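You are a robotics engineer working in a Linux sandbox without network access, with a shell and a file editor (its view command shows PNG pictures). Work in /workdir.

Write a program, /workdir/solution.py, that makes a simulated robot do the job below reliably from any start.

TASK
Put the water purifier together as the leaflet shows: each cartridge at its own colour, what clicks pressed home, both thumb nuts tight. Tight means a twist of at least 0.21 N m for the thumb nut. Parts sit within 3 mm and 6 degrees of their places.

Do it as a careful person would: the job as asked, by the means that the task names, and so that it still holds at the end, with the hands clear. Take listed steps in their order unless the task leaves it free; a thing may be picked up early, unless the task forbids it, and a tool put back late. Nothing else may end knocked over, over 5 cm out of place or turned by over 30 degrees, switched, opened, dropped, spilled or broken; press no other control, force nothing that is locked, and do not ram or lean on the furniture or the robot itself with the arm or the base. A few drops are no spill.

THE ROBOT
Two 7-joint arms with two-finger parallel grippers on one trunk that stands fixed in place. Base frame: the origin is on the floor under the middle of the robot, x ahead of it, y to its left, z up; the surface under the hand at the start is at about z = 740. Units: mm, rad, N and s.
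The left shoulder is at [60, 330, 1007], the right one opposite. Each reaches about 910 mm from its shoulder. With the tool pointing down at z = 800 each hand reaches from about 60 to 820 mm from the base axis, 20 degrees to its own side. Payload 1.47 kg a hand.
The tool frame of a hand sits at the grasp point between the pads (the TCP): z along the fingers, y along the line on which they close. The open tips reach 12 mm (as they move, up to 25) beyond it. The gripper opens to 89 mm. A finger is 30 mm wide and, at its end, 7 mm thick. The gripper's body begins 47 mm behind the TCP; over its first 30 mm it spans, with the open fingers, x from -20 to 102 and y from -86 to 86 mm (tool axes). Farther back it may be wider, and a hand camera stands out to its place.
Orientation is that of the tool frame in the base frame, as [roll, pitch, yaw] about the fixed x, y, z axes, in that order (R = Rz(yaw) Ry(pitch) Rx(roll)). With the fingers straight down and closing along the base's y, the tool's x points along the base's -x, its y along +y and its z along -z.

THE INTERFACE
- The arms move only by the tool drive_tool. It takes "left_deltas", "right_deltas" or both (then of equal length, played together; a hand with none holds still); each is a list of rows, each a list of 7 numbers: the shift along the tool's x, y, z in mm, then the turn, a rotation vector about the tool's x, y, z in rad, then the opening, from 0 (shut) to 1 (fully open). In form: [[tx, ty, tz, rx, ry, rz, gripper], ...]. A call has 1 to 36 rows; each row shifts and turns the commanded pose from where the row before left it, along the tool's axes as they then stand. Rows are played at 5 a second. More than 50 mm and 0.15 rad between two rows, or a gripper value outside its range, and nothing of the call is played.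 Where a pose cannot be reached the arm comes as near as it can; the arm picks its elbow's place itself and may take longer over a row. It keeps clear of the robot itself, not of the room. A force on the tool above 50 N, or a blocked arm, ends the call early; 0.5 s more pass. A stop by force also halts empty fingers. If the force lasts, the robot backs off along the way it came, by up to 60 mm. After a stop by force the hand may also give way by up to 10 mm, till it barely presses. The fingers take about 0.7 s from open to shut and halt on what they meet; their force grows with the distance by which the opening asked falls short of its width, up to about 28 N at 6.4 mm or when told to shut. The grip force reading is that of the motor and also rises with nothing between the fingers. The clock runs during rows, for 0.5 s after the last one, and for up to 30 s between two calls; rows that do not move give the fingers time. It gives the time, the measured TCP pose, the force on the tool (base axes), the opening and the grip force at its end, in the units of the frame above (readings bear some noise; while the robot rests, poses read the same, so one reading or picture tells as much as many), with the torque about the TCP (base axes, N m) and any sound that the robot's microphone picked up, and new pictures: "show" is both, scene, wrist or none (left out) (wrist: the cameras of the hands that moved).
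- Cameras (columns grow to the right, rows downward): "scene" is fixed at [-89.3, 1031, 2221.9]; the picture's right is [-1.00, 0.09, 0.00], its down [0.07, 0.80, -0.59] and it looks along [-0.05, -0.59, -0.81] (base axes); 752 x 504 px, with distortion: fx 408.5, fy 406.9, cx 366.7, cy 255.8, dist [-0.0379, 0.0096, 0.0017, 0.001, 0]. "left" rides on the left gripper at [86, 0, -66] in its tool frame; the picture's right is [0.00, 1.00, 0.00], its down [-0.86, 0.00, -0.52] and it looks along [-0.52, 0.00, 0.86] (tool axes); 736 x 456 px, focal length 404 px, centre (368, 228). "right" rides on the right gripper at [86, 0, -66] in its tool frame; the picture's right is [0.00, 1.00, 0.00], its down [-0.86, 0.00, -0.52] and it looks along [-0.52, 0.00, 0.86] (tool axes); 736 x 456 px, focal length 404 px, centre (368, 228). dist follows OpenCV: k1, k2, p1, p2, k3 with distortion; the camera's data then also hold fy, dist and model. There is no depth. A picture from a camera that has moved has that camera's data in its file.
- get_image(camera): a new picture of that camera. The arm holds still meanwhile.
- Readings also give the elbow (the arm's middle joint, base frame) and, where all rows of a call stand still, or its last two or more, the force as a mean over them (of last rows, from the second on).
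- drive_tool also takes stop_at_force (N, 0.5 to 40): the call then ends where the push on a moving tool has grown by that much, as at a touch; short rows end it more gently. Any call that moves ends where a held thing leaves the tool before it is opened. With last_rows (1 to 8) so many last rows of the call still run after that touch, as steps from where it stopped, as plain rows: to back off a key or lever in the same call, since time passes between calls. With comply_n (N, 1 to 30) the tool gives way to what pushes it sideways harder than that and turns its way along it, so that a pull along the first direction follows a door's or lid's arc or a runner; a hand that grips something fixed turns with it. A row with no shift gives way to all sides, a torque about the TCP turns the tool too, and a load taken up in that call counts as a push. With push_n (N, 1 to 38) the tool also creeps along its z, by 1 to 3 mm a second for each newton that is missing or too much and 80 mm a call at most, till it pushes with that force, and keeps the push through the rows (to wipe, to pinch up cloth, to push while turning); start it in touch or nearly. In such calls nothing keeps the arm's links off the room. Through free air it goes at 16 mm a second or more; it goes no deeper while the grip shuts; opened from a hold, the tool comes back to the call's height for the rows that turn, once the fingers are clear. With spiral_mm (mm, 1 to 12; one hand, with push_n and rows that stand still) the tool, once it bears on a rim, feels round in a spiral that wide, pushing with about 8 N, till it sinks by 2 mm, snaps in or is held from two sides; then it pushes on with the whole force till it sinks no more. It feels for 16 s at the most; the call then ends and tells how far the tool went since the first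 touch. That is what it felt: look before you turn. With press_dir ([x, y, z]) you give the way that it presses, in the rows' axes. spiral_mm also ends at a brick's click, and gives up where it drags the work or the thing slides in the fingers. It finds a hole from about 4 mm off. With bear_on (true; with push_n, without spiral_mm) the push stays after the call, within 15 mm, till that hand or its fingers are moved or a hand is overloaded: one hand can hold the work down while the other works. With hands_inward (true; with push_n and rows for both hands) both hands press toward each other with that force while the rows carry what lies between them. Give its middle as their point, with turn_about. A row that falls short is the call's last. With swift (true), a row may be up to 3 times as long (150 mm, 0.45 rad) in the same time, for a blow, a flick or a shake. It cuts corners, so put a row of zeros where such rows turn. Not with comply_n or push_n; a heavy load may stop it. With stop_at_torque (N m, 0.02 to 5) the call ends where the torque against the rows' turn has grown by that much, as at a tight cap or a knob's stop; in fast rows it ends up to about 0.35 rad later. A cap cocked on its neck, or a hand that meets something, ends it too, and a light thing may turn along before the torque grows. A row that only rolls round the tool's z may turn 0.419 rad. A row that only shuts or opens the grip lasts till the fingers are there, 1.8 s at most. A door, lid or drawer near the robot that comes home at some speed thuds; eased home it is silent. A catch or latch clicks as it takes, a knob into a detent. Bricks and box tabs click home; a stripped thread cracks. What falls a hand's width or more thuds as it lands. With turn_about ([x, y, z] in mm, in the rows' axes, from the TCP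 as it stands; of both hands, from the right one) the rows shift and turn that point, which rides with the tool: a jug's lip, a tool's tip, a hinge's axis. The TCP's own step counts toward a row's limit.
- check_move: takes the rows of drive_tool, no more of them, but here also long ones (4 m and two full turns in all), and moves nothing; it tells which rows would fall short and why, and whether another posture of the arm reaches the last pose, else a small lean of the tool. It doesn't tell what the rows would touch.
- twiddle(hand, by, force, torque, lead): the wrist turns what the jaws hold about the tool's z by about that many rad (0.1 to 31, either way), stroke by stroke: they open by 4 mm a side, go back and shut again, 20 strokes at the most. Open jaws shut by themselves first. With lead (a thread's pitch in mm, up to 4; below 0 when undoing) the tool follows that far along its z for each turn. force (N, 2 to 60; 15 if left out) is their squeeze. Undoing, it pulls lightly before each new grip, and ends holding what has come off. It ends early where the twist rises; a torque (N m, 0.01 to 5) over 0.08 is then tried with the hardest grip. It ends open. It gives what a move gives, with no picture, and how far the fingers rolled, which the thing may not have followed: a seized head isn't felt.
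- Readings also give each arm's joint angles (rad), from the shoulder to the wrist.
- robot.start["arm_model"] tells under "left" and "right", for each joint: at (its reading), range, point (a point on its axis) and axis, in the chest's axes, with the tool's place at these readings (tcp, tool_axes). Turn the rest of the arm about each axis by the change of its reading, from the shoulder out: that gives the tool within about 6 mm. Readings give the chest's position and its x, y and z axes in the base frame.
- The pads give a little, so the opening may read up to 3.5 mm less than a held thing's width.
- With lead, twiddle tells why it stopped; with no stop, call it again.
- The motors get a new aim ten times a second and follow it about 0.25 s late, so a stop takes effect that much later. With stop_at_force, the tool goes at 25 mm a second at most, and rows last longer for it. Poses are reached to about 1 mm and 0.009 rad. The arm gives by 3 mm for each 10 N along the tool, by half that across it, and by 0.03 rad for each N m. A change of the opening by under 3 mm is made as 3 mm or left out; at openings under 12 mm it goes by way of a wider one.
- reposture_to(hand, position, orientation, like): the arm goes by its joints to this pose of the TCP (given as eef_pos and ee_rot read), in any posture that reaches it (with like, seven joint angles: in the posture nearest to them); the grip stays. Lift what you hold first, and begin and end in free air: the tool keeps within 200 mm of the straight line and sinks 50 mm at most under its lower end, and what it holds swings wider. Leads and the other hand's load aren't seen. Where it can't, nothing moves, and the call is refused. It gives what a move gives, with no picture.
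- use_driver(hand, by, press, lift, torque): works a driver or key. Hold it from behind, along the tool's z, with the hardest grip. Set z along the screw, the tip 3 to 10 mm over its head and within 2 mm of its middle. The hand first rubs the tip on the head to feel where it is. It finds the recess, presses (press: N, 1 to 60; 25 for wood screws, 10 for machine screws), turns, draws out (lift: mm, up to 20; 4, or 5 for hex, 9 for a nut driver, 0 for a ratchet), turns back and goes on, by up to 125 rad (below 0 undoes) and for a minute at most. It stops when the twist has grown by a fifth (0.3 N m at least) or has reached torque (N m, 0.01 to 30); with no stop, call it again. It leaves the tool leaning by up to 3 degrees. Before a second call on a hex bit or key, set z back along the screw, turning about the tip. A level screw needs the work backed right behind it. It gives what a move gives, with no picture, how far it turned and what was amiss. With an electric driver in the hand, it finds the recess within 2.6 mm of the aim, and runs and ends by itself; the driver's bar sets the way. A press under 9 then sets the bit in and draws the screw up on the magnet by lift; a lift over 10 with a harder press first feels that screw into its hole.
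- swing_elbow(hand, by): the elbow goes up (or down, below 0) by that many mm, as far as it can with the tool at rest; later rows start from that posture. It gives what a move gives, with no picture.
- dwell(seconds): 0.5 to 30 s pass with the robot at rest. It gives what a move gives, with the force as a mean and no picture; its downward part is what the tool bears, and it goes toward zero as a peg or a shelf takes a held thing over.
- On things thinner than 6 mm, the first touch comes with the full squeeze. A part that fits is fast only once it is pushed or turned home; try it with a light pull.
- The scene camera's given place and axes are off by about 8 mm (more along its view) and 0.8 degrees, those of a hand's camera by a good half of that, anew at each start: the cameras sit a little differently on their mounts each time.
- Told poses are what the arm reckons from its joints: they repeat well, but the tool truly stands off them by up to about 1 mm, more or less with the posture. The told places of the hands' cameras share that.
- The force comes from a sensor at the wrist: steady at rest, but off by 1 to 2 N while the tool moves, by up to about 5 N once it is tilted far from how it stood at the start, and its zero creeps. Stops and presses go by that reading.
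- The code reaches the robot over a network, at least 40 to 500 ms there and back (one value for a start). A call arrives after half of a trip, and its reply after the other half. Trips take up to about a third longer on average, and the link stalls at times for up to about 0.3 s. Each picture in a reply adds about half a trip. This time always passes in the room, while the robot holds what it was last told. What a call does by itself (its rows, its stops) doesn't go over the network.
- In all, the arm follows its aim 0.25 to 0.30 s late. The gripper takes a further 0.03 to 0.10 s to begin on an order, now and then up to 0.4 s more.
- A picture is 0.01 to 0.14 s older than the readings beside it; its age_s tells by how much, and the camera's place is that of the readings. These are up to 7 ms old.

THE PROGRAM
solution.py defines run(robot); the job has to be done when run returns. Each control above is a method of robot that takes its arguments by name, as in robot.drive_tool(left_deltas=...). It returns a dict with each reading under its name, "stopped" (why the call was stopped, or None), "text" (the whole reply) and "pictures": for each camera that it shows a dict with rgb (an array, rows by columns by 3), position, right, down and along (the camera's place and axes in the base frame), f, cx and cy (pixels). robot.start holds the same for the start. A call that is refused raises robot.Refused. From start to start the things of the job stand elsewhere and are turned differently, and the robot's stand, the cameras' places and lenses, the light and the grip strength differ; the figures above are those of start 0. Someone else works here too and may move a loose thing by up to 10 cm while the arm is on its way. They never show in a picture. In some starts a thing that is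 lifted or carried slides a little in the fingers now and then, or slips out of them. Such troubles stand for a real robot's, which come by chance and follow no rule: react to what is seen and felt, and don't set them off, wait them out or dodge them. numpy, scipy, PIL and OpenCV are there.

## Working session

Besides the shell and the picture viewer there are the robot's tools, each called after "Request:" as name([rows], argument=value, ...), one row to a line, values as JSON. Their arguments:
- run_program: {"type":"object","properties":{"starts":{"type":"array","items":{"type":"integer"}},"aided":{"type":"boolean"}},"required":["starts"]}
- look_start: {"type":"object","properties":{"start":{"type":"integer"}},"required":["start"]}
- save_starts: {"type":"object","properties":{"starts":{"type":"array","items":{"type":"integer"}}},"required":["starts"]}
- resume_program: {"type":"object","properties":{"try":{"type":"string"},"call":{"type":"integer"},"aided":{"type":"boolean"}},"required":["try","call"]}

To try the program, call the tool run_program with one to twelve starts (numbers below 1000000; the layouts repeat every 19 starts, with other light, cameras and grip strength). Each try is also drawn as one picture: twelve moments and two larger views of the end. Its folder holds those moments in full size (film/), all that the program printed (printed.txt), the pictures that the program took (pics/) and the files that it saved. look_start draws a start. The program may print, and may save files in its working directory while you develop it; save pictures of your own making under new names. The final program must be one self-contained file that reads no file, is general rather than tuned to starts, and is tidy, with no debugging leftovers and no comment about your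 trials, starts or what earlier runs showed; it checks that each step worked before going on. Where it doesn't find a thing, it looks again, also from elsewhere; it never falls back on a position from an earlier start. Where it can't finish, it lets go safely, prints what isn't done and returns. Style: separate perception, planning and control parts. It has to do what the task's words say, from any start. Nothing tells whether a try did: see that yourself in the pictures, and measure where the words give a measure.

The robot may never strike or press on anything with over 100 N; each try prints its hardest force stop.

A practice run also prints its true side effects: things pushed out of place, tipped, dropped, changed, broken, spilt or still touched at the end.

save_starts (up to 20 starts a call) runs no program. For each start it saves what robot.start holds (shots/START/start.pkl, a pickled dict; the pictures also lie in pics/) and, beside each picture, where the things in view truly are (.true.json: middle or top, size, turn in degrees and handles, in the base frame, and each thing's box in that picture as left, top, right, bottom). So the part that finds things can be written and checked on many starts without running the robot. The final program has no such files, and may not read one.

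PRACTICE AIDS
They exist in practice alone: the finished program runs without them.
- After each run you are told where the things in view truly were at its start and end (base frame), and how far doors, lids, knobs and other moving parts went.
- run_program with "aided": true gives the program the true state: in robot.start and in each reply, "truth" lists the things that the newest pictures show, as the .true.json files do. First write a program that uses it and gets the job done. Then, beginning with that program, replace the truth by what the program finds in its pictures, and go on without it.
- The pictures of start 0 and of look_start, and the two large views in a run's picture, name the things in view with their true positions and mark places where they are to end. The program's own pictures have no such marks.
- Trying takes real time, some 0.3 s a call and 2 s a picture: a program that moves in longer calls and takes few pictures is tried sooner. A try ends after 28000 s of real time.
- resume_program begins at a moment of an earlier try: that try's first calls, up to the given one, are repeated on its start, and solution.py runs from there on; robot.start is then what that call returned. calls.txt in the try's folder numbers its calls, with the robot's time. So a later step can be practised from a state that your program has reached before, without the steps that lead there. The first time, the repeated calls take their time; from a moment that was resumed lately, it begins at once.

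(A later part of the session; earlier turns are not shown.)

```bash
cd /workdir && sed -n 1,300p src/f_control.py
```

```text
# ======================================================================================
# Control
# ======================================================================================

class Mishap(Exception):
    """A step did not go as planned. The job can go on from a fresh look."""


class Rig:
    """The robot and its newest readings."""

    def __init__(self, robot):
        self.robot, self.reply = robot, robot.start

    def call(self, name, **arguments):
        try:
            self.reply = getattr(self.robot, name)(**arguments)
        except self.robot.Refused as refusal:
            raise Mishap(f"the robot refused a move: {refusal}") from refusal
        stop = self.reply["stopped"] or ""
        if any(word in stop for word in ("left the tool", "limit", "blocked")):
            raise Mishap(stop)
        return bool(stop)

    def heard_click(self):
        return any(word in line for line in self.reply["text"].splitlines() if "heard" in line
                   for word in ("snap", "click"))


class Hand:
    """One arm with its gripper and camera."""

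    def __init__(self, rig, side, eye):
        self.rig, self.side, self.eye = rig, side, eye
        self.asked, self.parked = FULL_OPENING, False
        self.part, self.part_in_tool, self.part_width = None, None, None

    def reading(self, name):
        return np.array(self.rig.reply[f"{self.side}_{name}"], float)

    @property
    def pose(self):
        return frame(self.reading("eef_pos"), Rotation.from_euler("xyz", self.reading("ee_rot")).as_matrix())

    @property
    def joints(self):
        return self.reading("joint angles")

    @property
    def width(self):
        return float(self.reading("gripper_width"))

    def play(self, steps, **options):
        """Plays steps (shift and turn in the tool's axes). Tells whether a stop ended them."""
        rows = [[*map(float, step), self.asked / FULL_OPENING] for step in steps]
        self.parked = False
        return any(self.rig.call("drive_tool", **{self.side + "_deltas": rows[k:k + 36]}, **options)
                   for k in range(0, len(rows), 36))

    def glide(self, target, step=30.0, **options):
        """Goes straight to a pose. Tells whether a stop ended the move."""
        poses = np.concatenate([self.pose[None], between(self.pose, target, step, 0.12)])
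        steps = inverse(poses[:-1]) @ poses[1:]
        return self.play(np.c_[steps[:, :3, 3], turn_vector(steps[:, :3, :3])], **options)

    def swing(self, target, posture):
        """Goes by the joints to a pose in free air."""
        self.parked = False
        self.rig.call("reposture_to", hand=self.side, position=target[:3, 3].tolist(), like=posture.tolist(),
                      orientation=Rotation.from_matrix(target[:3, :3]).as_euler("xyz").tolist())
        self.expect(target)

    def expect(self, target):
        distance, angle = gap(self.pose, target)
        if distance > 6 or angle > 0.08:
            raise Mishap(f"the {self.side} hand fell short by {distance:.0f} mm")

    def open(self, width):
        if abs(width - self.asked) > 2:
            self.asked = min(width, FULL_OPENING)
            self.play(np.zeros((1, 6)))

    def shut(self):
        self.asked = 0.0
        self.play(np.zeros((1, 6)))

    def holds(self, width):
        return -5 < self.width - width < 4

    def look(self):
        parked = self.parked
        self.play(np.zeros((1, 6)), show="wrist")
        self.parked = parked
        return View(self.rig.reply["pictures"][self.side], self.eye, self.pose, self.width)

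    def ease(self):
        """Rises till the tool no longer presses down."""
        for _ in range(4):
            force = self.reading("contact_force")[2]
            if force < 7:
                return
            self.glide(shifted(self.pose, 0.3 * force * EZ))

    def body(self):
        """Balls round the hand and what it holds."""
        width = float(round(self.width))
        if self.part is None:
            return hand_balls(width, width)
        return np.vstack([hand_balls(width, width), balls(1, place(self.part_in_tool, self.part.kind.skin))])


# Where each camera looks at first: offset from the base (ahead, outward), yaw, tilt, distance.
FIRST_LOOKS = ((630, 60), (630, 220), (480, 100), (700, 150))
BASE_LOOKS = ((-36, 0, -80, -15, 300), (-36, 30, 90, 35, 300))
TABLE_LOOKS = ((40, 290, 0, -5, 360), (-180, 250, 0, 5, 360), (-20, 330, -70, 25, 330))
PARKING = (280, 450, 1080)


class Job:
    """Puts the kit together, step by step."""

    def __init__(self, robot):
        self.rig, self.scene = Rig(robot), Scene()
        self.planner = Planner(self.scene, robot.start)
        self.hands = {side: Hand(self.rig, side, self.scene.eyes[side]) for side in SIDES}
        self.steps = []

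    # ---- Getting about

    def park(self, hand):
        if not hand.parked:
            target = frame(np.multiply(PARKING, (1, sign_of(hand.side), 1)), turn(np.pi * EX))
            self.go(hand, target, self.planner.arms[hand.side].posture(target[None])[0][0])
            hand.parked = True

    def travel(self, hand, target, posture):
        """Takes a hand through free air to a pose, with the other one out of the way."""
        for other in self.hands.values():
            if other is not hand:
                self.park(other)
        self.go(hand, target, posture)

    def go(self, hand, target, posture):
        if self.scene.board is None:
            hand.swing(target, posture)
            return
        room = Room(self.scene, hand.part)
        way = self.planner.route(hand.side, hand.joints, target, posture, hand.body(), room, hand.part is not None)
        if way is None:
            raise Mishap(f"no free way for the {hand.side} hand")
        if gap(hand.pose, way[0][0])[0] > 8:
            hand.glide(way[0][0])
        for corner in way[1:]:
            hand.swing(*corner)
        if max(np.divide(gap(hand.pose, target), (2, 0.02))) > 1:
            hand.glide(target, 20)
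        hand.expect(target)

    def look_at(self, point, yaws, tilt, distance=300):
        """A view of a point from one of the given yaws, or None if no hand gets there."""
        tools = np.array([viewpoint(point, rad(yaw), rad(tilt), distance) for yaw in yaws])
        found = self.planner.best_posture(tools, FULL_OPENING)
        if found is None:
            return None
        hand = self.hands[found[0]]
        self.travel(hand, *found[1:])
        hand.open(FULL_OPENING)
        return hand.look()

    def looks_round(self, point):
        """Yields the growing list of views of a point from several sides."""
        views = []
        for yaws, tilt in (((180, 150, 210), 0), ((90, 110, 130), 25), ((270, 250, 230), 25), ((180, 160, 200), -20)):
            view = self.look_at(point, yaws, tilt)
            if view is not None:
                views.append(view)
                yield views

    # ---- Finding things

    def survey_view(self, hand, point, yaw, tilt, distance):
        tool = viewpoint(point, np.pi + sign_of(hand.side) * rad(yaw), rad(tilt), distance)
        postures, reached = self.planner.arms[hand.side].posture(tool[None])
        if not reached[0]:
            return []
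        self.travel(hand, tool, postures[0])
        hand.open(FULL_OPENING)
        return [hand.look()]

    def survey_side(self, hand, looks):
        views = []
        for ahead, outward, *direction in looks:
            offset = (ahead, sign_of(hand.side) * outward, 0)
            views += self.survey_view(hand, self.scene.base.pose[:3, 3] + offset, *direction)
        return views

    def survey(self):
        """Finds the base, calibrates the cameras on it, and finds the parts and the furniture."""
        scene, views = self.scene, []
        for (x, y), hand in itertools.product(FIRST_LOOKS, self.hands.values()):
            views = self.survey_view(hand, np.array([x, sign_of(hand.side) * y, TABLE_TOP + BOARD_THICKNESS]), 0, 0, 390)
            if views and scene.find_base(views[0]):
                break
        else:
            raise Mishap("the base is not to be seen")
        other, = set(self.hands.values()) - {hand}
        views += self.survey_side(hand, BASE_LOOKS + TABLE_LOOKS)
        views += self.survey_side(other, ((-15, 60, 0, 0, 390), *BASE_LOOKS, *TABLE_LOOKS))
        if not scene.calibrate(views):
            raise Mishap("the views of the base do not agree")
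        scene.find_board(views)
        scene.map_furniture(views)
        scene.find_missing(views)
        scene.note_stands()
        self.steps = leaflet(scene.socket_paints)

    def search(self, part):
        """Looks for a part near where it was last seen, then all over the table."""
        scene = self.scene
        if part.last_seen is not None:
            near = np.array([*part.last_seen[:2], TABLE_TOP + 20])
            for views in self.looks_round(near):
                if len(views) > 1:
                    scene.audit(views, part)
                    if scene.find(part, views, near, 220):
                        return
        for hand in self.hands.values():
            views = self.survey_side(hand, TABLE_LOOKS + BASE_LOOKS)
            scene.audit(views, part)
            if scene.find(part, views):
                return
        for x, y in itertools.product((380, 560, 780), (150, -150, 420, -420)):
            views = list(itertools.islice(self.looks_round(np.array([x, y, TABLE_TOP])), 2))
            if views and scene.find(part, views[-1]):
                return
        raise Mishap(f"the {part.kind.name} is not to be seen")

    def search_base(self):
        for views in self.looks_round(place(self.scene.base.pose, BASE.middle)):
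            if len(views) > 1 and self.scene.refind_base(views):
                self.scene.base_doubtful = False
                return
        raise Mishap("the base is not to be seen")

    # ---- Handling

    def grasp(self, move):
        """Closes a hand on a part. Tells whether it did; it doesn't if the part has been moved."""
        scene, hand, part = self.scene, self.hands[move.side], move.part
        self.planner.failures.append((move.side, move.pick.tool))
        start = backed(move.pick.tool, LOOK_BACK)
        opening = self.planner.opening(move)
        if opening < hand.asked:
            hand.open(opening)
        self.travel(hand, start, self.planner.arms[move.side].solve(move.pick.joints[None], start)[0][0])
        hand.open(opening)
        view, tool_in_part = hand.look(), inverse(part.pose) @ move.pick.tool
        scene.audit([view], part)
        if not scene.confirm(part, view):
            self.planner.failures.pop()
            return False
        tool = part.pose @ tool_in_part
        if gap(backed(tool, LOOK_BACK), hand.pose)[0] > 2:
            hand.glide(backed(tool, LOOK_BACK - 5))
        if hand.glide(tool, 4, stop_at_force=6) and gap(hand.pose, tool)[0] > 3:
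            raise Mishap(f"a finger met something on its way to the {part.kind.name}")
        hand.shut()
        if not hand.holds(move.grip.width):
            raise Mishap(f"the fingers did not close on the {part.kind.name}")
        centred = inverse(hand.pose) @ part.pose @ tool_in_part
        hand.part, hand.part_width = part, move.grip.width
        hand.part_in_tool = frame(centred[:3, 3] * (1, 0, 1)) @ inverse(move.grip.settled)
        self.planner.failures.pop()
        return True

    def look_in_hand(self, hand):
        """Finds how the part sits in the hand now, and gives the view."""
        view = hand.look()
        hand.part.pose = view.tool @ hand.part_in_tool
        if not hand.holds(hand.part_width) or not self.scene.track_held(hand.part, view):
            raise Mishap(f"the {hand.part.kind.name} is not in the hand as it should be")
        hand.part_in_tool = inverse(view.tool) @ hand.part.pose
        return view

    def carry(self, hand, pose, rise, posture):
        """Brings the part in a hand to `rise` mm over a pose."""
        target = shifted(pose @ inverse(hand.part_in_tool), rise * EZ)
        postures, reached = self.planner.arms[hand.side].solve(posture[None], target, 12)
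        if not reached[0]:
            raise Mishap(f"the {hand.part.kind.name} can't be brought there as it is held")
        self.travel(hand, target, postures[0])

    def release(self, hand):
        """Lets go and draws back. Gives a view of the part."""
        part = hand.part
        part.pose = hand.pose @ hand.part_in_tool
        hand.ease()
        hand.open(hand.width + 10)
```

```bash
cd /workdir && sed -n 300,560p src/f_control.py; cat src/devtail.py devtail.py 2>/dev/null; cat tk.py mk.sh lg.sh build.sh
```

```text
        hand.open(hand.width + 10)
        hand.part = None
        hand.glide(backed(hand.pose, LOOK_BACK), 15)
        return hand.look()

    def set_down(self, hand, drop):
        part = hand.part
        self.carry(hand, drop.pose, LIFT, drop.joints)
        self.scene.audit([self.look_in_hand(hand)], part)
        tool = drop.pose @ inverse(hand.part_in_tool)
        hand.glide(shifted(tool, 10 * EZ), 10)
        resting = self.scene.sinking(part.kind, drop.pose) > -2
        hand.glide(shifted(tool, -3 * resting * EZ), 2, stop_at_force=4)
        self.scene.confirm(part, self.release(hand))

    def aim(self, hand, slot):
        """Brings the held part just over its slot by sight. Gives the tool's pose at home."""
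        for _ in range(3):
            view = self.look_in_hand(hand)
            if not self.scene.track_base(view):
                self.scene.base_doubtful = True
                raise Mishap("the base is not where it was")
            home = self.scene.home_for(hand.part, slot) @ inverse(hand.part_in_tool)
            height = hand.pose[2, 3] - home[2, 3]
            amiss = moved(hand.part.kind, hand.part.pose, shifted(home, height * EZ) @ hand.part_in_tool)
            if amiss > 2:
                hand.glide(shifted(home, (slot.lead + 10) * EZ), 10)
            else:
                break
        for above in (6.5, 3):
            hand.glide(shifted(home, (slot.lead + above) * EZ), 10)
        return home

    def press(self, hand, home, force):
        """Pushes straight down. Tells whether something clicked."""
        depth = hand.pose[2, 3] - home[2, 3] + 0.3 * force + 8
        hand.glide(shifted(hand.pose, -depth * EZ), 4, stop_at_force=force, comply_n=3)
        return self.rig.heard_click()

    def insert(self, hand, slot):
        """Puts the held part into its slot. Tells whether it clicked home."""
        kind = slot.kind
        for attempt in range(4):
            home = self.aim(hand, slot)
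            hand.glide(shifted(home, -3 * EZ), 2, stop_at_force=5, comply_n=3)
            clicked = self.rig.heard_click()
            on_rim = hand.pose[2, 3] - home[2, 3] > slot.lead - 4
            if on_rim and (attempt or not slot.guides):
                hand.play(np.zeros((3, 6)), push_n=10, spiral_mm=3 + attempt,
                          press_dir=(-hand.pose[2, :3]).tolist())
                clicked |= self.rig.heard_click()
                hand.ease()
                on_rim = hand.pose[2, 3] - home[2, 3] > slot.lead - 4
            if slot.guides or not on_rim:
                clicked |= self.press(hand, home, slot.force)
                if slot.clicks and not clicked:
                    clicked = self.press(hand, home, 34)
                if clicked or hand.pose[2, 3] - home[2, 3] < slot.thread + 3:
                    return clicked
            if hand.glide(shifted(home, (slot.lead + HOVER) * EZ), 4, stop_at_force=10):
                return self.press(hand, home, slot.force)
        raise Mishap(f"the {kind.name} would not go in")

    def check(self, part, slot, view, clicked):
        """Books a part as fitted if the view shows it at home."""
        scene = self.scene
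        scene.track_base(view)
        home = scene.home_for(part, slot)
        part.pose = shifted(home, slot.thread * EZ)
        jolts = [np.array([0, 0, z, 0, 0, 0]) for z in (5, 10, 16)]
        guess = scene.track(part, view, (0.5, 0.5, 5, 0.03, 0.03, 0.02), jolts)
        amiss = moved(part.kind, part.pose, guess.pose)
        if not scene.convincing(part.kind, guess, 0.4):
            part.lose()
        elif amiss < (4 if clicked or slot.thread else 2.5) and (clicked or not slot.clicks or slot.pressed):
            slot.part, part.slot = part, slot
        else:
            part.take(guess)

    def shift(self, move):
        """Carries out one move of a part."""
        hand, part, slot = self.hands[move.side], move.part, move.slot
        if not self.grasp(move):
            return
        if move.drop is move.pick:
            home = self.scene.home_for(part, slot) @ inverse(hand.part_in_tool)
            hand.glide(shifted(home, (hand.pose[2, 3] - home[2, 3]) * EZ), 2)
            clicked, slot.pressed = self.press(hand, home, 34 if slot.clicks else slot.force), True
            self.check(part, slot, self.release(hand), clicked)
            return
        if hand.glide(shifted(hand.pose, LIFT * EZ), 5, stop_at_force=12):
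            raise Mishap(f"the {part.kind.name} does not come up")
        self.look_in_hand(hand)
        if slot is None:
            self.set_down(hand, move.drop)
        else:
            self.carry(hand, move.drop.pose, slot.lead + HOVER, move.drop.joints)
            clicked = self.insert(hand, slot)
            self.check(part, slot, self.release(hand), clicked)

    # ---- The nuts

    def tighten(self, slot):
        scene, part = self.scene, slot.part
        found = self.planner.twisting(place(part.pose, 3 * EZ))
        if found is None:
            raise Mishap("no hand reaches the thumb nut")
        side, tool, posture = found
        hand, arm = self.hands[side], self.planner.arms[side]
        hand.open(NUT_OPENING)
        self.travel(hand, backed(tool, TWIST_BACK), posture)
        view, offset = hand.look(), tool[:3, 3] - part.pose[:3, 3]
        scene.track_base(view)
        guess = scene.track(part, view, (0.5, 0.5, 5, 0.02, 0.02, 0.02))
        if not scene.convincing(NUT, guess, 0.4):
            part.lose()
            return
        home = scene.home_for(part, slot)
        left = np.clip(guess.pose[2, 3] - home[2, 3], 0, slot.thread + 2)
        tool = frame(home[:3, 3] + offset + left * EZ, tool[:3, :3])
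        hand.glide(backed(tool, 18))
        if hand.glide(tool, 4, stop_at_force=6):
            raise Mishap("a finger met something on its way to the thumb nut")
        sense = np.sign(arm.axes[6] @ arm.tool[:3, 2])
        for _ in range(16):
            hand.open(NUT_OPENING)
            self.roll(hand, -WRIST_RANGE - sense * hand.joints[6])
            hand.shut()
            if not hand.holds(29):
                raise Mishap("the fingers did not close on the thumb nut")
            stroke = WRIST_RANGE - sense * hand.joints[6]
            sink = min(stroke * PITCH / (2 * np.pi), max(0, hand.pose[2, 3] - home[2, 3] - offset[2]))
            if self.roll(hand, stroke, sink, stop_at_torque=0.13) and self.snug(hand, sense):
                break
        else:
            raise Mishap("the thumb nut does not come tight")
        hand.open(NUT_OPENING)
        hand.glide(backed(hand.pose, TWIST_BACK), 15)
        part.pose = home
        guess = scene.track(part, hand.look(), (0.5, 0.5, 5, 0.02, 0.02, 0.02))
        slot.tight = guess.pose[2, 3] - home[2, 3] < 2.5

    @staticmethod
    def roll(hand, angle, sink=0.0, **options):
        count = int(np.ceil(abs(angle) / 0.4))
        return count > 0 and hand.play([np.array([0, 0, sink, 0, 0, angle]) / count] * count, **options)

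    def snug(self, hand, sense):
        """Turns on in small steps. Tells whether the twist has reached what is wanted."""
        while sense * hand.joints[6] < WRIST_RANGE + 0.15:
            twist = hand.reading("wrist_torque") @ -hand.pose[:3, 2]
            if twist >= TIGHT:
                return True
            self.roll(hand, np.clip(TIGHT - twist, 0.05, 0.2))
        return False

    # ---- The whole job

    def recover(self):
        """Frees the hands after a mishap; a part that is still held is set down."""
        for hand in self.hands.values():
            part = hand.part
            if part is not None and hand.holds(hand.part_width):
                self.put_aside(hand)
            elif part is not None:
                part.pose = hand.pose @ hand.part_in_tool
                part.lose()
                hand.part = None
            if not hand.parked:
                hand.ease()
                hand.open(max(hand.width + 10, hand.asked) if hand.asked < 1 else hand.asked)
                if self.scene.board is not None and Room(self.scene).free(carried(hand.pose[None], hand.body()), 30)[0] < 20:
                    hand.glide(backed(hand.pose, LOOK_BACK), 15)

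    def put_aside(self, hand):
        part, tool = hand.part, inverse(hand.part_in_tool)
        part.pose = hand.pose @ hand.part_in_tool
        try:
            if not hand.glide(shifted(hand.pose, LIFT * EZ), 5, stop_at_force=12):
                key = hand.side, Grip(tool, tool, hand.part_width)
                moves = self.planner.detours(part, {key: Station(part.pose, hand.pose, hand.joints, 0)})
                if moves:
                    drop = min(moves, key=lambda move: move.cost).drop
                    self.carry(hand, drop.pose, LIFT, drop.joints)
        except Mishap:
            pass
        if hand.holds(hand.part_width):
            lowest = hand.pose[2, 3] - TABLE_TOP - 10
            hand.glide(shifted(hand.pose, -lowest * EZ), 3, stop_at_force=5)
        self.release(hand)
        part.lose()

    def open_slots(self):
        """The slots of the first step that is not done."""
        for step in self.steps:
            slots = [slot for slot in step if slot.part is None or (slot.thread and not slot.tight)]
            if slots:
                return slots
        return []

    def advance(self, slots):
        """Does the next thing that a step needs."""
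        scene = self.scene
        if scene.base_doubtful:
            self.search_base()
        loose = [slot for slot in slots if slot.part is not None]
        if loose:
            self.tighten(loose[0])
            return
        parts = [part for part in scene.parts if part.slot is None and any(s.kind is part.kind for s in slots)]
        lost = [part for part in parts if part.pose is None]
        if lost:
            self.search(lost[0])
            return
        moves = [self.planner.plan(part, [s for s in slots if s.kind is part.kind]) for part in parts]
        move = min(filter(None, moves), key=lambda move: move.cost, default=None)
        if move is None:
            parts[0].lose()
            raise Mishap(f"no way to take the {parts[0].kind.name}")
        self.shift(move)

    def do(self):
        self.survey()
        mishaps = 0
        for _ in range(70):
            slots = self.open_slots()
            if not slots or mishaps > 12:
                break
            try:
                self.advance(slots)
            except Mishap as mishap:
                print("Mishap:", mishap)
                mishaps += 1
                self.recover()
        for hand in self.hands.values():
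            self.park(hand)


NUT_OPENING, PITCH, TIGHT, WRIST_RANGE = 42.0, 1.25, 0.32, 2.7


def sign_of(side):
    return 1 if side == "left" else -1


def run(robot):
    Job(robot).do()


# ---- development logging (not in the final file)
import sys, pickle, time as _time, traceback
np.set_printoptions(precision=2, suppress=True, linewidth=220)
_N=[0]
def _brief(v):
    if isinstance(v,list) and v and isinstance(v[0],list): return f'{len(v)}x{np.round(v[-1],2).tolist()}'
    if isinstance(v,list): return np.round(v,2).tolist()
    return v
class _Spy:
    def __init__(s,r): s.r=r;s.start=r.start;s.Refused=r.Refused
    def __getattr__(s,name):
        def f(**kw):
            _N[0]+=1
            try: d=getattr(s.r,name)(**kw)
            except Exception as e: print(f'  #{_N[0]}',name,'REFUSED',e);raise
            side=kw.get('hand') or ('left' if 'left_deltas' in kw else 'right')
            extra=[l for l in d['text'].split('\n') if not l.startswith(('left_','right_','chest','t:','pictures')) and 'joints allow' not in l]
            print(f'  #{_N[0]} t{d["t"]}',name[:5],{k[:6]:_brief(v) for k,v in kw.items() if k not in('orientation','hand')},'->',d[side+'_eef_pos'],'F',d[side+'_contact_force'],'Tz',d[side+'_wrist_torque'][2],'w',d[side+'_gripper_width'],'q',np.round(d[side+'_joint angles'],2).tolist() if name!='drive_tool' else '',extra,flush=True)
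            if d.get('pictures'):
                d2=dict(d);d2['pictures']={c:dict(p,rgb=cv2.imencode('.png',np.ascontiguousarray(p['rgb'],np.uint8))[1]) for c,p in d['pictures'].items()}
                pickle.dump((side,d2),open('k%03d.pkl'%_N[0],'wb'))
            return d
        return f
def _wrap(cls,name,say):
    f=getattr(cls,name)
    def g(self,*a,**k):
        t=_time.process_time();pre=a[0].pose if a and isinstance(a[0],Part) else None
        r=f(self,*a,**k);say(self,a,r,pre,_time.process_time()-t);return r
    setattr(cls,name,g)
def _lean(t): return round(np.degrees(np.arccos(-t[2,2].clip(-1,1))))
def _track(self,a,g,pre,t):
    ax=a[4] if len(a)>4 else np.eye(3);s=g.strayed()
    print(f'     track {a[0].kind.name} agree {g.agreement:.2f} due {g.due:.0f} shift {s[:3]@ax} turn {np.degrees(s[3:]@ax)} at {g.centre}')
    pickle.dump(dict(kind=a[0].kind.name,anchor=g.anchor,pose=g.pose,mount=a[1].eye.mount,white=a[1].eye.white,slack=a[2],axes=ax,base=self.base.pose,parts=[p.pose for p in self.parts],index=([self.base]+self.parts).index(a[0])),open('g%03d_%s.pkl'%(_N[0],a[0].kind.name[:4]),'wb'))
_wrap(Scene,'track',_track)
_wrap(Scene,'find',lambda s,a,r,pre,t:print(f'     find {a[0].kind.name} {r} '+(f'{a[0].centre} up {a[0].pose[2,:3]} agree {a[0].agreement:.2f}' if r else '')+f' cpu {t:.1f}'))
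_wrap(Planner,'route',lambda s,a,r,pre,t:print(f'     route {None if r is None else [np.round(w[0][:3,3]).tolist() for w in r]} cpu {t:.1f}'))
_wrap(Job,'check',lambda s,a,r,pre,t:print(f'CHECK {a[0].kind.name} clicked {a[3]} fitted {a[0].slot is not None}'))
_wrap(Job,'tighten',lambda s,a,r,pre,t:print(f'TIGHT {a[0].tight}'))
_shift=Job.shift
def _sh(self,m):
    print(f'MOVE {m.part.kind.name} {m.side} {"goal" if m.slot else "stage"} cost {m.grip.cost:.1f}+{m.pick.cost:.1f}+{m.drop.cost:.1f} lean {_lean(m.pick.tool)} {_lean(m.drop.tool)} from {m.part.centre} to {m.drop.pose[:3,3]}')
    _shift(self,m)
Job.shift=_sh
_adv=Job.advance
def _ad(self,slots):
    sc=self.scene
    pickle.dump(dict(eyes={s:(e.mount,e.white) for s,e in sc.eyes.items()},base=sc.base.pose,board=sc.board,paints=sc.socket_paints,furniture=sc.furniture.astype(np.float32),stands=[(sh is BAR_BLOCKS,p) for sh,p in sc.stands],parts=[(p.pose,p.last_seen) for p in sc.parts],slots=[(sc.parts.index(s.part) if s.part else None,s.tight) for st in self.steps for s in st],hands={s:(h.asked,h.parked) for s,h in self.hands.items()},start={k:v for k,v in _START[0].items() if k!='pictures'}),open('s%03d.pkl'%_N[0],'wb'))
    _adv(self,slots)
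Job.advance=_ad
_START=[None]
def restore(job,path):
    d=pickle.load(open(path,'rb'));sc=job.scene
    for s,(m,w) in d['eyes'].items(): sc.eyes[s].mount,sc.eyes[s].white=m,w
    sc.base.pose,sc.board,sc.socket_paints,sc.furniture=d['base'],d['board'],d['paints'],d['furniture']
    sc.stands=[(BAR_BLOCKS if b else SPOUT_HOLDER,p) for b,p in d['stands']]
    for p,(x,l) in zip(sc.parts,d['parts']): p.pose,p.last_seen=x,l
    job.steps=leaflet(sc.socket_paints)
    for s,(i,t) in zip([s for st in job.steps for s in st],d['slots']):
        if i is not None: s.part=sc.parts[i];s.part.slot=s;s.tight=t
    for s,(a,p) in d['hands'].items(): job.hands[s].asked,job.hands[s].parked=a,p
_run=run
def run(robot):
    out=sys.stdout;sys.stdout=open('log.txt','w');spy=_Spy(robot);_START[0]=robot.start
    if RESUME:
        d=pickle.load(open(RESUME,'rb'));_START[0]=d['start'];spy.start=dict(robot.start,arm_model=d['start']['arm_model']);_N[0]=int(RESUME[-7:-4])
        Job.survey=lambda self:restore(self,RESUME)
    try: _run(spy)
    except Exception: traceback.print_exc(file=sys.stdout)
    sys.stdout.close();sys.stdout=out
    L=open('log.txt').read().split('\n')
    print('\n'.join([l[:130] for l in L if l and not l.startswith((' ','MOVE','CHECK','TIGHT'))][-12:]),'cpu',round(_time.process_time()))
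from dv import *
import os
def runview(run,n,g=None):
    side,d=pickle.load(open(glob.glob(f'/workdir/runs/{run}_*/k{n:03d}.pkl')[0],'rb'))
    for p in d['pictures'].values(): p['rgb']=cv2.imdecode(p['rgb'],1)
    e=Eye()
    if g: e.mount,e.white=g['mount'],g['white']
    return view_of((side,d),{side:e})
def tracks(run,n=None):
    for f in sorted(glob.glob(f'/workdir/runs/{run}_*/g{"%03d"%n if n else "???"}_*.pkl')):
        g=pickle.load(open(f,'rb'));k=int(os.path.basename(f)[1:4]);sc=Scene();sc.base.pose=g['base']
        for p,x in zip(sc.parts,g['parts']): p.pose=x
        part=([sc.base]+sc.parts)[g['index']];part.pose=g['anchor']
        yield k,g,sc,part
if __name__=='__main__':
    run=sys.argv[1];ims=[];pal='p' in sys.argv;z=float(os.environ.get('Z',1))
    for n in [int(a) for a in sys.argv[2:] if a.isdigit()]:
        G=[];v=None
        for k,g,sc,part in tracks(run,n):
            v=runview(run,n,g);G.append(Guess(part.kind.shape,g['pose'],[v],sc.bodies(part),FREE))
        v=v or runview(run,n)
        im=draw(v,G,z=2,reach=3);im=cv2.resize(im,None,fx=z/2,fy=z/2,interpolation=cv2.INTER_AREA);cv2.putText(im,str(n),(5,20),0,.7,(255,255,0),2);ims.append(im)
        if pal: ims.append(cv2.resize(PAL[v.paints],im.shape[1::-1]))
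    sheet(ims,2 if z>.75 else 3)
#!/bin/bash
# dev build: ./mk.sh [state.pkl]
cd /workdir; ./build.sh; cat sol.py devtail.py > solution.py
if [ -n "$1" ]; then echo "RESUME='/workdir/$1'" >> solution.py; else echo "RESUME=None" >> solution.py; fi
python -m pyflakes sol.py 2>/dev/null; python -c "import solution"
#!/bin/bash
# lg.sh RUN from to
awk -v a=$2 -v b=$3 '{ if ($1 ~ /^#/) n=substr($1,2)+0; if (n>=a && n<=b) print }' runs/$1_*/log.txt | sed -e "s/'//g" -e 's/left_d/L/;s/right_/R/' -e 's/stopped (\(left\|right\) hand): //' -e 's/; the commanded pose is now the measured one//' -e 's/the force on the tool changed by as much as was asked/FORCE/' -e 's/ q  \[\]//;s/ \[\]$//' -e 's/\.0\b//g' -e 's/, /,/g' | cut -c1-${4:-210}
#!/bin/bash
cd /workdir && cat src/*.py > sol.py
```

```bash
cd /workdir && cat dv.py sv.py; grep -n "track .*cartridge\|^MOVE\|^Mishap\|^CHECK" runs/021_*/log.txt | cut -c1-170 | head -90
```

```text
import time,pickle,glob,sys
from sol import *
from sv import load,old,sheet,crop
np.set_printoptions(precision=2,suppress=True,linewidth=200)
def tool_of(d,side): return frame(d[side+'_eef_pos'],Rotation.from_euler('xyz',d[side+'_ee_rot']).as_matrix())
def view_of(sd,eyes):
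    side,d=sd;v=View(d['pictures'][side],eyes[side],tool_of(d,side),d[side+'_gripper_width']);v.truth=d.get('truth');v.side=side;return v
def survey(S):
    eyes={s:Eye() for s in SIDES};return eyes,[view_of(load(S,k),eyes) for k in range(1,13)]
def truths(S):
    T=[]
    for k in range(1,13):
        for t in load(S,k)[1]['truth']:
            if not any(u['name']==t['name'] and norm(np.subtract(u['centre'],t['centre']))<8 for u in T if 'centre' in t): T.append(t)
    return T
def draw(view,guesses,reach=2.5,z=2,box=None,gamma=.8):
    im=(255*(view.image/255.)**gamma).astype(np.uint8);im=cv2.resize(im,None,fx=z,fy=z,interpolation=cv2.INTER_CUBIC);P=[]
    for g in guesses:
        m=Match(view,g.shape,g.pose,g.others,reach);P.append(m.pixels)
        for p,o,t in zip(m.pixels,m.offsets,m.trust):
            cv2.circle(im,tuple(np.int32(((p+.5)*z-.5)*16)),16,(0,255,0) if abs(o)<1.3 and t>.3 else (255,0,255),-1,cv2.LINE_AA,4)
    if box:
        P=np.vstack(P)
        if not len(P): return np.zeros((box,box,3),np.uint8)
        c=(P.min(0)+P.max(0))/2*z;h=min(int(np.ptp(P,axis=0).max()/2*z+12*z),390)
        return crop(im,int(c[0]),int(c[1]),h,box)
    return im
def calibrated(S):
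    eyes,V=survey(S);T,M,Dr=pickle.load(open('/workdir/cal.pkl','rb'))[S]
    for e,m in zip(eyes.values(),M): e.mount=m
    for v,d in zip(V,Dr): v.drift=d
    for s in SIDES:
        P=place(T,box((-30,30),(-60,0,60),[30.5]));c=[]
        for v in V:
            if v.side==s:
                px,ok=v.project(P);c.append(v.read(v.image,px[ok]))
        eyes[s].white=np.median(np.vstack(c),0)
    for v in V: v.paints=classify(v.image,v.eye.white)
    return eyes,V,T
PAL=np.array([(150,90,40),(150,220,150),(255,255,255),(140,140,140),(0,0,0),(120,0,200),(240,220,0),(0,130,0),(0,0,255),(255,0,0),(0,220,220),(255,0,255)],np.uint8)
def saved(S):
    d=pickle.load(open(f'/workdir/sc/{S}.pkl','rb'));sc=Scene()
    for s,(m,w) in d['eyes'].items(): sc.eyes[s].mount,sc.eyes[s].white=m,w
    V=[view_of(load(S,k),sc.eyes) for k in range(1,13)]
    for v,x in zip(V,d['drift']): v.drift=x
    sc.base.pose,sc.board,sc.socket_paints=d['base'],d['board'],d['paints'];sc.map_furniture(V)
    for p,x in zip(sc.parts,d['parts']): p.pose=x
    return sc,V
import pickle,sys,numpy as np,cv2
def load(S,k): return pickle.load(open(f'/workdir/data/{S}/k{k:03d}.pkl','rb'))
def sheet(ims,cols,scale=1,name='v/a.png'):
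    ims=[cv2.resize(i,None,fx=scale,fy=scale,interpolation=cv2.INTER_AREA) if scale!=1 else i for i in ims]
    h=max(i.shape[0] for i in ims);w=max(i.shape[1] for i in ims)
    rows=-(-len(ims)//cols);o=np.zeros((rows*h,cols*w,3),np.uint8)
    for n,i in enumerate(ims): o[n//cols*h:n//cols*h+i.shape[0],n%cols*w:n%cols*w+i.shape[1]]=i
    cv2.imwrite('/workdir/'+name,o[...,::-1])
if __name__=='__main__':
    S=int(sys.argv[1]);ims=[]
    for k in range(1,13):
        side,d=load(S,k);ims.append(np.array(d['pictures'][side]['rgb'],np.uint8))
    sheet(ims,3,.72)
import glob
def old(r,k): return pickle.load(open(glob.glob(f'/workdir/runs/{r}_*/k{k:03d}.pkl')[0],'rb'))
def crop(im,cx,cy,h,size=380):
    im=np.pad(im,((400,400),(400,400),(0,0)));return cv2.resize(im[cy-h+400:cy+h+400,cx-h+400:cx+h+400],(size,size),interpolation=cv2.INTER_CUBIC)
44:MOVE blue cartridge left goal cost 0.0+0.0+0.0 lean 0 0 from [604.99 384.85 799.2 ] to [645.2   34.56 760.82]
51:     track blue cartridge agree 0.73 due 770 shift [0.49 0.1  0.43] turn [ 0.5  -0.49 -0.61] at [605.48 384.95 799.63]
56:     track blue cartridge agree 0.41 due 659 shift [ 0.74 -0.1  -2.32] turn [-1.56 -8.21 -0.27] at [605.61 384.7  826.43]
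62:     track blue cartridge agree 0.46 due 638 shift [-1.45 -0.14  1.26] turn [1.88 1.67 0.15] at [644.64  34.58 841.88]
66:     track blue cartridge agree 0.48 due 525 shift [-0.7   0.15  0.33] turn [ 0.28  2.91 -0.05] at [644.76  34.39 839.56]
70:     track blue cartridge agree 0.43 due 575 shift [ 0.02 -0.19  0.15] turn [ 0.16 -1.4  -0.14] at [644.34  34.78 839.16]
79:     track blue cartridge agree 0.35 due 606 shift [4.24 0.55 1.45] turn [ 0.03  6.82 -0.06] at [650.08  34.5  841.92]
80:Mishap: the blue cartridge is not in the hand as it should be
98:MOVE green cartridge left goal cost 0.0+0.0+0.0 lean 0 0 from [605.11 299.65 799.42] to [644.97  94.53 761.1 ]
106:     track green cartridge agree 0.72 due 769 shift [ 0.18 -0.18  0.59] turn [-0.39 -0.5  -0.65] at [605.29 299.46 800.01]
111:     track green cartridge agree 0.73 due 467 shift [-0.28 -0.2   0.36] turn [-0.11  0.29 -0.08] at [605.43 299.39 824.96]
117:     track green cartridge agree 0.48 due 467 shift [ 0.16  0.46 -0.06] turn [-0.06 -0.15  0.07] at [645.22  95.11 843.82]
127:     track green cartridge agree 0.84 due 632 shift [ 1.14 -0.28  0.92] turn [0.04 2.59 0.14] at [646.34  94.21 812.28]
128:CHECK green cartridge clicked True fitted True
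129:MOVE blue cartridge left goal cost 0.0+0.0+0.0 lean 0 0 from [394.47 -65.99 790.27] to [645.2   34.46 761.  ]
136:     track blue cartridge agree 0.80 due 774 shift [-1.23 -0.5   0.61] turn [-0.13  0.24 -1.12] at [393.24 -66.49 790.87]
141:     track blue cartridge agree 0.60 due 493 shift [ 0.69  0.19 -0.36] turn [-0.4  -0.15  0.2 ] at [393.29 -65.96 815.74]
146:     track blue cartridge agree 0.39 due 593 shift [-0.71  0.25  0.3 ] turn [ 0.2   0.89 -0.03] at [645.06  35.18 843.34]
147:Mishap: the blue cartridge is not in the hand as it should be
165:MOVE yellow cartridge left goal cost 0.0+0.0+0.0 lean 0 0 from [695.3  384.81 799.3 ] to [645.22 154.46 760.92]
173:     track yellow cartridge agree 0.80 due 776 shift [ 0.12 -0.24  0.87] turn [-0.26  0.28 -0.52] at [695.43 384.57 800.17]
178:     track yellow cartridge agree 0.65 due 490 shift [-0.08 -0.14  0.37] turn [-0.38  0.01  0.15] at [695.28 384.91 825.21]
184:     track yellow cartridge agree 0.22 due 338 shift [ 1.31 -0.16  0.2 ] turn [ 0.54  2.09 -0.03] at [645.66 156.9  843.7 ]
185:Mishap: the yellow cartridge is not in the hand as it should be
202:MOVE yellow cartridge left goal cost 0.0+0.0+0.0 lean 0 0 from [359.91  99.57 790.3 ] to [645.22 154.46 760.92]
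207:     track yellow cartridge agree 0.73 due 783 shift [-0.76  0.96 -0.01] turn [0.21 0.63 0.32] at [359.15 100.53 790.3 ]
212:     track yellow cartridge agree 0.53 due 608 shift [0.81 0.44 0.19] turn [ 0.6  -0.46  0.06] at [358.96  99.68 814.71]
217:     track yellow cartridge agree 0.23 due 383 shift [ 1.16 -0.66  0.32] turn [0.43 2.77 0.04] at [644.35 155.63 842.4 ]
218:Mishap: the yellow cartridge is not in the hand as it should be
235:MOVE blue cartridge left goal cost 0.0+0.0+0.0 lean 2 0 from [380.72 -58.1  789.55] to [645.2   34.46 761.  ]
240:     track blue cartridge agree 0.79 due 786 shift [-0.74 -1.28  1.06] turn [-1.35  0.3  -0.85] at [379.98 -59.38 790.61]
245:     track blue cartridge agree 0.53 due 674 shift [ 3.47 -0.5  -3.28] turn [-0.96 -2.82 -0.06] at [380.1  -62.91 818.05]
250:     track blue cartridge agree 0.39 due 482 shift [-2.64  0.86  2.41] turn [0.6  2.55 0.08] at [644.58  37.05 841.55]
251:Mishap: the blue cartridge is not in the hand as it should be
269:MOVE blue cartridge left goal cost 0.0+0.0+0.0 lean 0 0 from [380.8  -59.7  790.33] to [645.2   34.46 761.  ]
277:     track blue cartridge agree 0.79 due 768 shift [-0.6  -0.39  0.57] turn [ 0.32  0.13 -0.4 ] at [380.2  -60.09 790.9 ]
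282:     track blue cartridge agree 0.50 due 509 shift [ 0.34  0.23 -0.05] turn [-0.29  0.01  0.07] at [379.85 -60.32 816.24]
287:     track blue cartridge agree 0.39 due 509 shift [0.29 0.02 0.55] turn [-0.3   3.62 -0.05] at [645.16  34.1  843.09]
288:Mishap: the blue cartridge is not in the hand as it should be
306:MOVE blue cartridge left goal cost 0.0+0.0+0.0 lean 0 0 from [381.19 -60.19 790.14] to [645.2   34.46 761.  ]
314:     track blue cartridge agree 0.74 due 782 shift [-0.76  1.01  0.11] turn [0.95 0.12 0.86] at [380.44 -59.18 790.24]
319:     track blue cartridge agree 0.49 due 547 shift [ 0.66 -0.05 -0.14] turn [-1.    1.21  0.02] at [381.44 -59.3  814.98]
324:     track blue cartridge agree 0.45 due 798 shift [2.37 0.06 1.02] turn [ 1.01 -7.65  0.01] at [644.76  33.   841.92]
328:     track blue cartridge agree 0.45 due 830 shift [ 0.16 -0.07 -0.56] turn [ 0.29 -0.79 -0.11] at [645.25  34.37 839.44]
341:     track blue cartridge agree 0.15 due 630 shift [0.34 0.05 6.45] turn [-1.47 -4.12 -0.1 ] at [645.63  34.04 817.53]
342:CHECK blue cartridge clicked False fitted False
355:MOVE yellow cartridge left goal cost 0.0+0.0+0.0 lean 2 0 from [360.58 100.37 790.12] to [645.34 153.97 760.63]
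361:     track yellow cartridge agree 0.67 due 777 shift [-0.1  -1.12  0.46] turn [-2.17  0.16  0.04] at [360.48  99.25 790.58]
367:     track yellow cartridge agree 0.31 due 733 shift [-0.19  0.01 -1.53] turn [  0.89 -11.78   0.15] at [360.58  99.45 817.71]
368:Mishap: the yellow cartridge is not in the hand as it should be
383:MOVE yellow cartridge left goal cost 0.0+0.0+0.0 lean 4 0 from [364.87  84.35 789.9 ] to [645.34 153.97 760.63]
388:     track yellow cartridge agree 0.60 due 775 shift [ 1.33 -0.63  0.63] turn [-0.41 -2.01 -1.71] at [366.2   83.71 790.53]
393:     track yellow cartridge agree 0.43 due 502 shift [ 1.73 -0.08 -0.28] turn [-0.    2.    0.01] at [366.48  81.88 815.41]
398:     track yellow cartridge agree 0.57 due 588 shift [ 1.58  0.2  -2.42] turn [-1.16 -8.   -0.18] at [646.47 151.46 845.58]
402:     track yellow cartridge agree 0.46 due 658 shift [0.66 0.04 0.68] turn [ 0.18 -0.58 -0.03] at [644.66 153.64 838.77]
411:     track yellow cartridge agree 0.34 due 515 shift [ 2.19 -0.15 -0.23] turn [-0.26  9.95 -0.07] at [641.46 156.86 821.67]
412:Mishap: the yellow cartridge is not in the hand as it should be
430:MOVE blue cartridge left goal cost 0.0+0.1+0.1 lean 13 10 from [649.45  42.01 822.02] to [645.15  34.01 760.92]
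438:     track blue cartridge agree 0.86 due 539 shift [-0.35 -1.09  0.71] turn [-0.05 -0.26  0.79] at [649.1   40.92 822.74]
443:     track blue cartridge agree 0.60 due 493 shift [ 0.19  0.06 -0.19] turn [-0.14 -0.14  0.06] at [649.74  41.28 847.5 ]
449:     track blue cartridge agree 0.50 due 649 shift [-3.89  0.   -1.2 ] turn [-0.48 -8.58 -0.15] at [644.39  30.46 843.67]
453:     track blue cartridge agree 0.42 due 641 shift [-0.19  0.03  0.51] turn [0.09 0.1  0.17] at [645.03  34.04 839.44]
467:     track blue cartridge agree 0.10 due 641 shift [ 0.3  -0.13 -4.22] turn [ 1.09  2.39 -0.03] at [645.9   34.41 807.42]
468:CHECK blue cartridge clicked False fitted False
477:MOVE yellow cartridge right goal cost 0.0+3.1+1.8 lean 58 32 from [351.76 -40.64 762.95] to [645.73 154.49 761.11]
485:     track yellow cartridge agree 0.62 due 859 shift [-0.1  -0.27 -0.26] turn [0.99 1.29 0.03] at [351.66 -40.9  762.69]
490:     track yellow cartridge agree 0.73 due 765 shift [ 1.51  0.36 -1.44] turn [ 0.33 -3.97 -0.33] at [351.24 -41.31 789.82]
496:     track yellow cartridge agree 0.66 due 340 shift [-0.04 -0.63  0.13] turn [-0.06  4.67  0.05] at [645.53 154.4  843.94]
500:     track yellow cartridge agree 0.66 due 296 shift [-0.36 -0.32  0.23] turn [-0.05  0.98  0.03] at [646.75 154.56 839.67]
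515:     track yellow cartridge agree 0.58 due 421 shift [0.19 0.05 1.4 ] turn [-1.72  0.21  0.09] at [646.49 155.06 812.72]
516:CHECK yellow cartridge clicked True fitted True
517:MOVE blue cartridge right goal cost 2.0+1.9+1.1 lean 47 32 from [633.95   9.56 802.06] to [646.61  34.9  761.2 ]
524:     track blue cartridge agree 0.67 due 825 shift [ 0.41 -0.35  0.14] turn [ 0.27 -0.05  0.74] at [634.36   9.2  802.2 ]
529:     track blue cartridge agree 0.48 due 678 shift [-0.3  -0.41  1.34] turn [ 0.25  1.19 -0.24] at [634.61   9.4  825.95]
533:Mishap: the robot refused a move: it found no way there; nothing moved
550:MOVE blue cartridge left goal cost 0.0+0.0+0.0 lean 0 0 from [376.14  58.85 790.43] to [646.61  34.9  761.2 ]
555:     track blue cartridge agree 0.73 due 779 shift [-0.52  0.58  0.23] turn [0.55 0.33 0.79] at [375.63  59.43 790.67]
560:     track blue cartridge agree 0.57 due 479 shift [0.34 0.21 0.06] turn [-0.39  0.16 -0.05] at [375.8   59.59 816.2 ]
565:     track blue cartridge agree 0.35 due 573 shift [-2.65 -0.57 -0.58] turn [ 0.3  -3.32  0.04] at [646.51  37.78 844.08]
566:Mishap: the blue cartridge is not in the hand as it should be
583:MOVE blue cartridge left goal cost 0.0+0.0+0.0 lean 0 0 from [380.47  59.38 790.45] to [646.61  34.9  761.2 ]
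588:     track blue cartridge agree 0.68 due 779 shift [-0.72  0.43  0.25] turn [0.74 0.84 0.41] at [379.75  59.81 790.7 ]
593:     track blue cartridge agree 0.55 due 428 shift [ 0.11  0.13 -0.24] turn [-0.28  1.47 -0.01] at [379.64  60.23 816.03]
596:Mishap: stopped (left hand): the held thing left the tool; the commanded pose is now the measured one
609:MOVE blue cartridge left goal cost 0.0+0.0+0.0 lean 0 0 from [431.43  43.03 790.5 ] to [646.61  34.9  761.2 ]
616:     track blue cartridge agree 0.76 due 771 shift [-0.37 -0.12  0.31] turn [-0.13  0.3  -0.81] at [431.06  42.92 790.82]
621:     track blue cartridge agree 0.53 due 448 shift [-0.16 -0.03 -0.28] turn [-0.07 -0.19  0.01] at [431.42  42.95 816.89]
626:     track blue cartridge agree 0.41 due 454 shift [0.31 0.35 0.05] turn [ 0.08 -0.03 -0.01] at [647.24  33.85 843.24]
630:     track blue cartridge agree 0.43 due 463 shift [-0.33 -0.01  0.35] turn [-0.34  2.7   0.01] at [645.69  35.29 838.69]
634:     track blue cartridge agree 0.39 due 759 shift [ 2.57 -0.35 -2.32] turn [  0.66 -14.29   0.19] at [645.68  32.1  841.94]
```

```bash
cd /workdir && ls runs/021_*/ | grep '^g' | tr '\n' ' '; python tk.py 021 $(ls runs/021_*/ | grep '^g' | grep -v base | sed 's/g0*\([0-9]*\)_.*/\1/' | sed -n '2,3p;8,9p;16,17p' | tr '\n' ' ')
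```

```text
g030_blue.pkl g034_blue.pkl g038_base.pkl g038_blue.pkl g040_base.pkl g040_blue.pkl g042_base.pkl g042_blue.pkl g049_blue.pkl g066_gree.pkl g070_gree.pkl g074_base.pkl g074_gree.pkl g081_base.pkl g081_gree.pkl g086_blue.pkl g090_blue.pkl g093_blue.pkl g110_yell.pkl g114_yell.pkl g118_yell.pkl g133_yell.pkl g137_yell.pkl g140_yell.pkl g155_blue.pkl g159_blue.pkl g162_blue.pkl g179_blue.pkl g183_blue.pkl g186_blue.pkl g203_blue.pkl g207_blue.pkl g210_base.pkl g210_blue.pkl g212_base.pkl g212_blue.pkl g222_base.pkl g222_blue.pkl g233_yell.pkl g238_yell.pkl g251_yell.pkl g255_yell.pkl g258_base.pkl g258_yell.pkl g260_base.pkl g260_yell.pkl g267_yell.pkl g284_blue.pkl g288_blue.pkl g292_base.pkl g292_blue.pkl g294_base.pkl g294_blue.pkl g305_base.pkl g305_blue.pkl g315_yell.pkl g319_yell.pkl g323_base.pkl g323_yell.pkl g325_base.pkl g325_yell.pkl g337_base.pkl g337_yell.pkl g342_blue.pkl g346_blue.pkl g362_blue.pkl g366_blue.pkl g369_blue.pkl g384_blue.pkl g388_blue.pkl g401_blue.pkl g405_blue.pkl g408_base.pkl g408_blue.pkl g410_base.pkl g410_blue.pkl g412_blue.pkl g429_blue.pkl g433_blue.pkl g436_blue.pkl 
```

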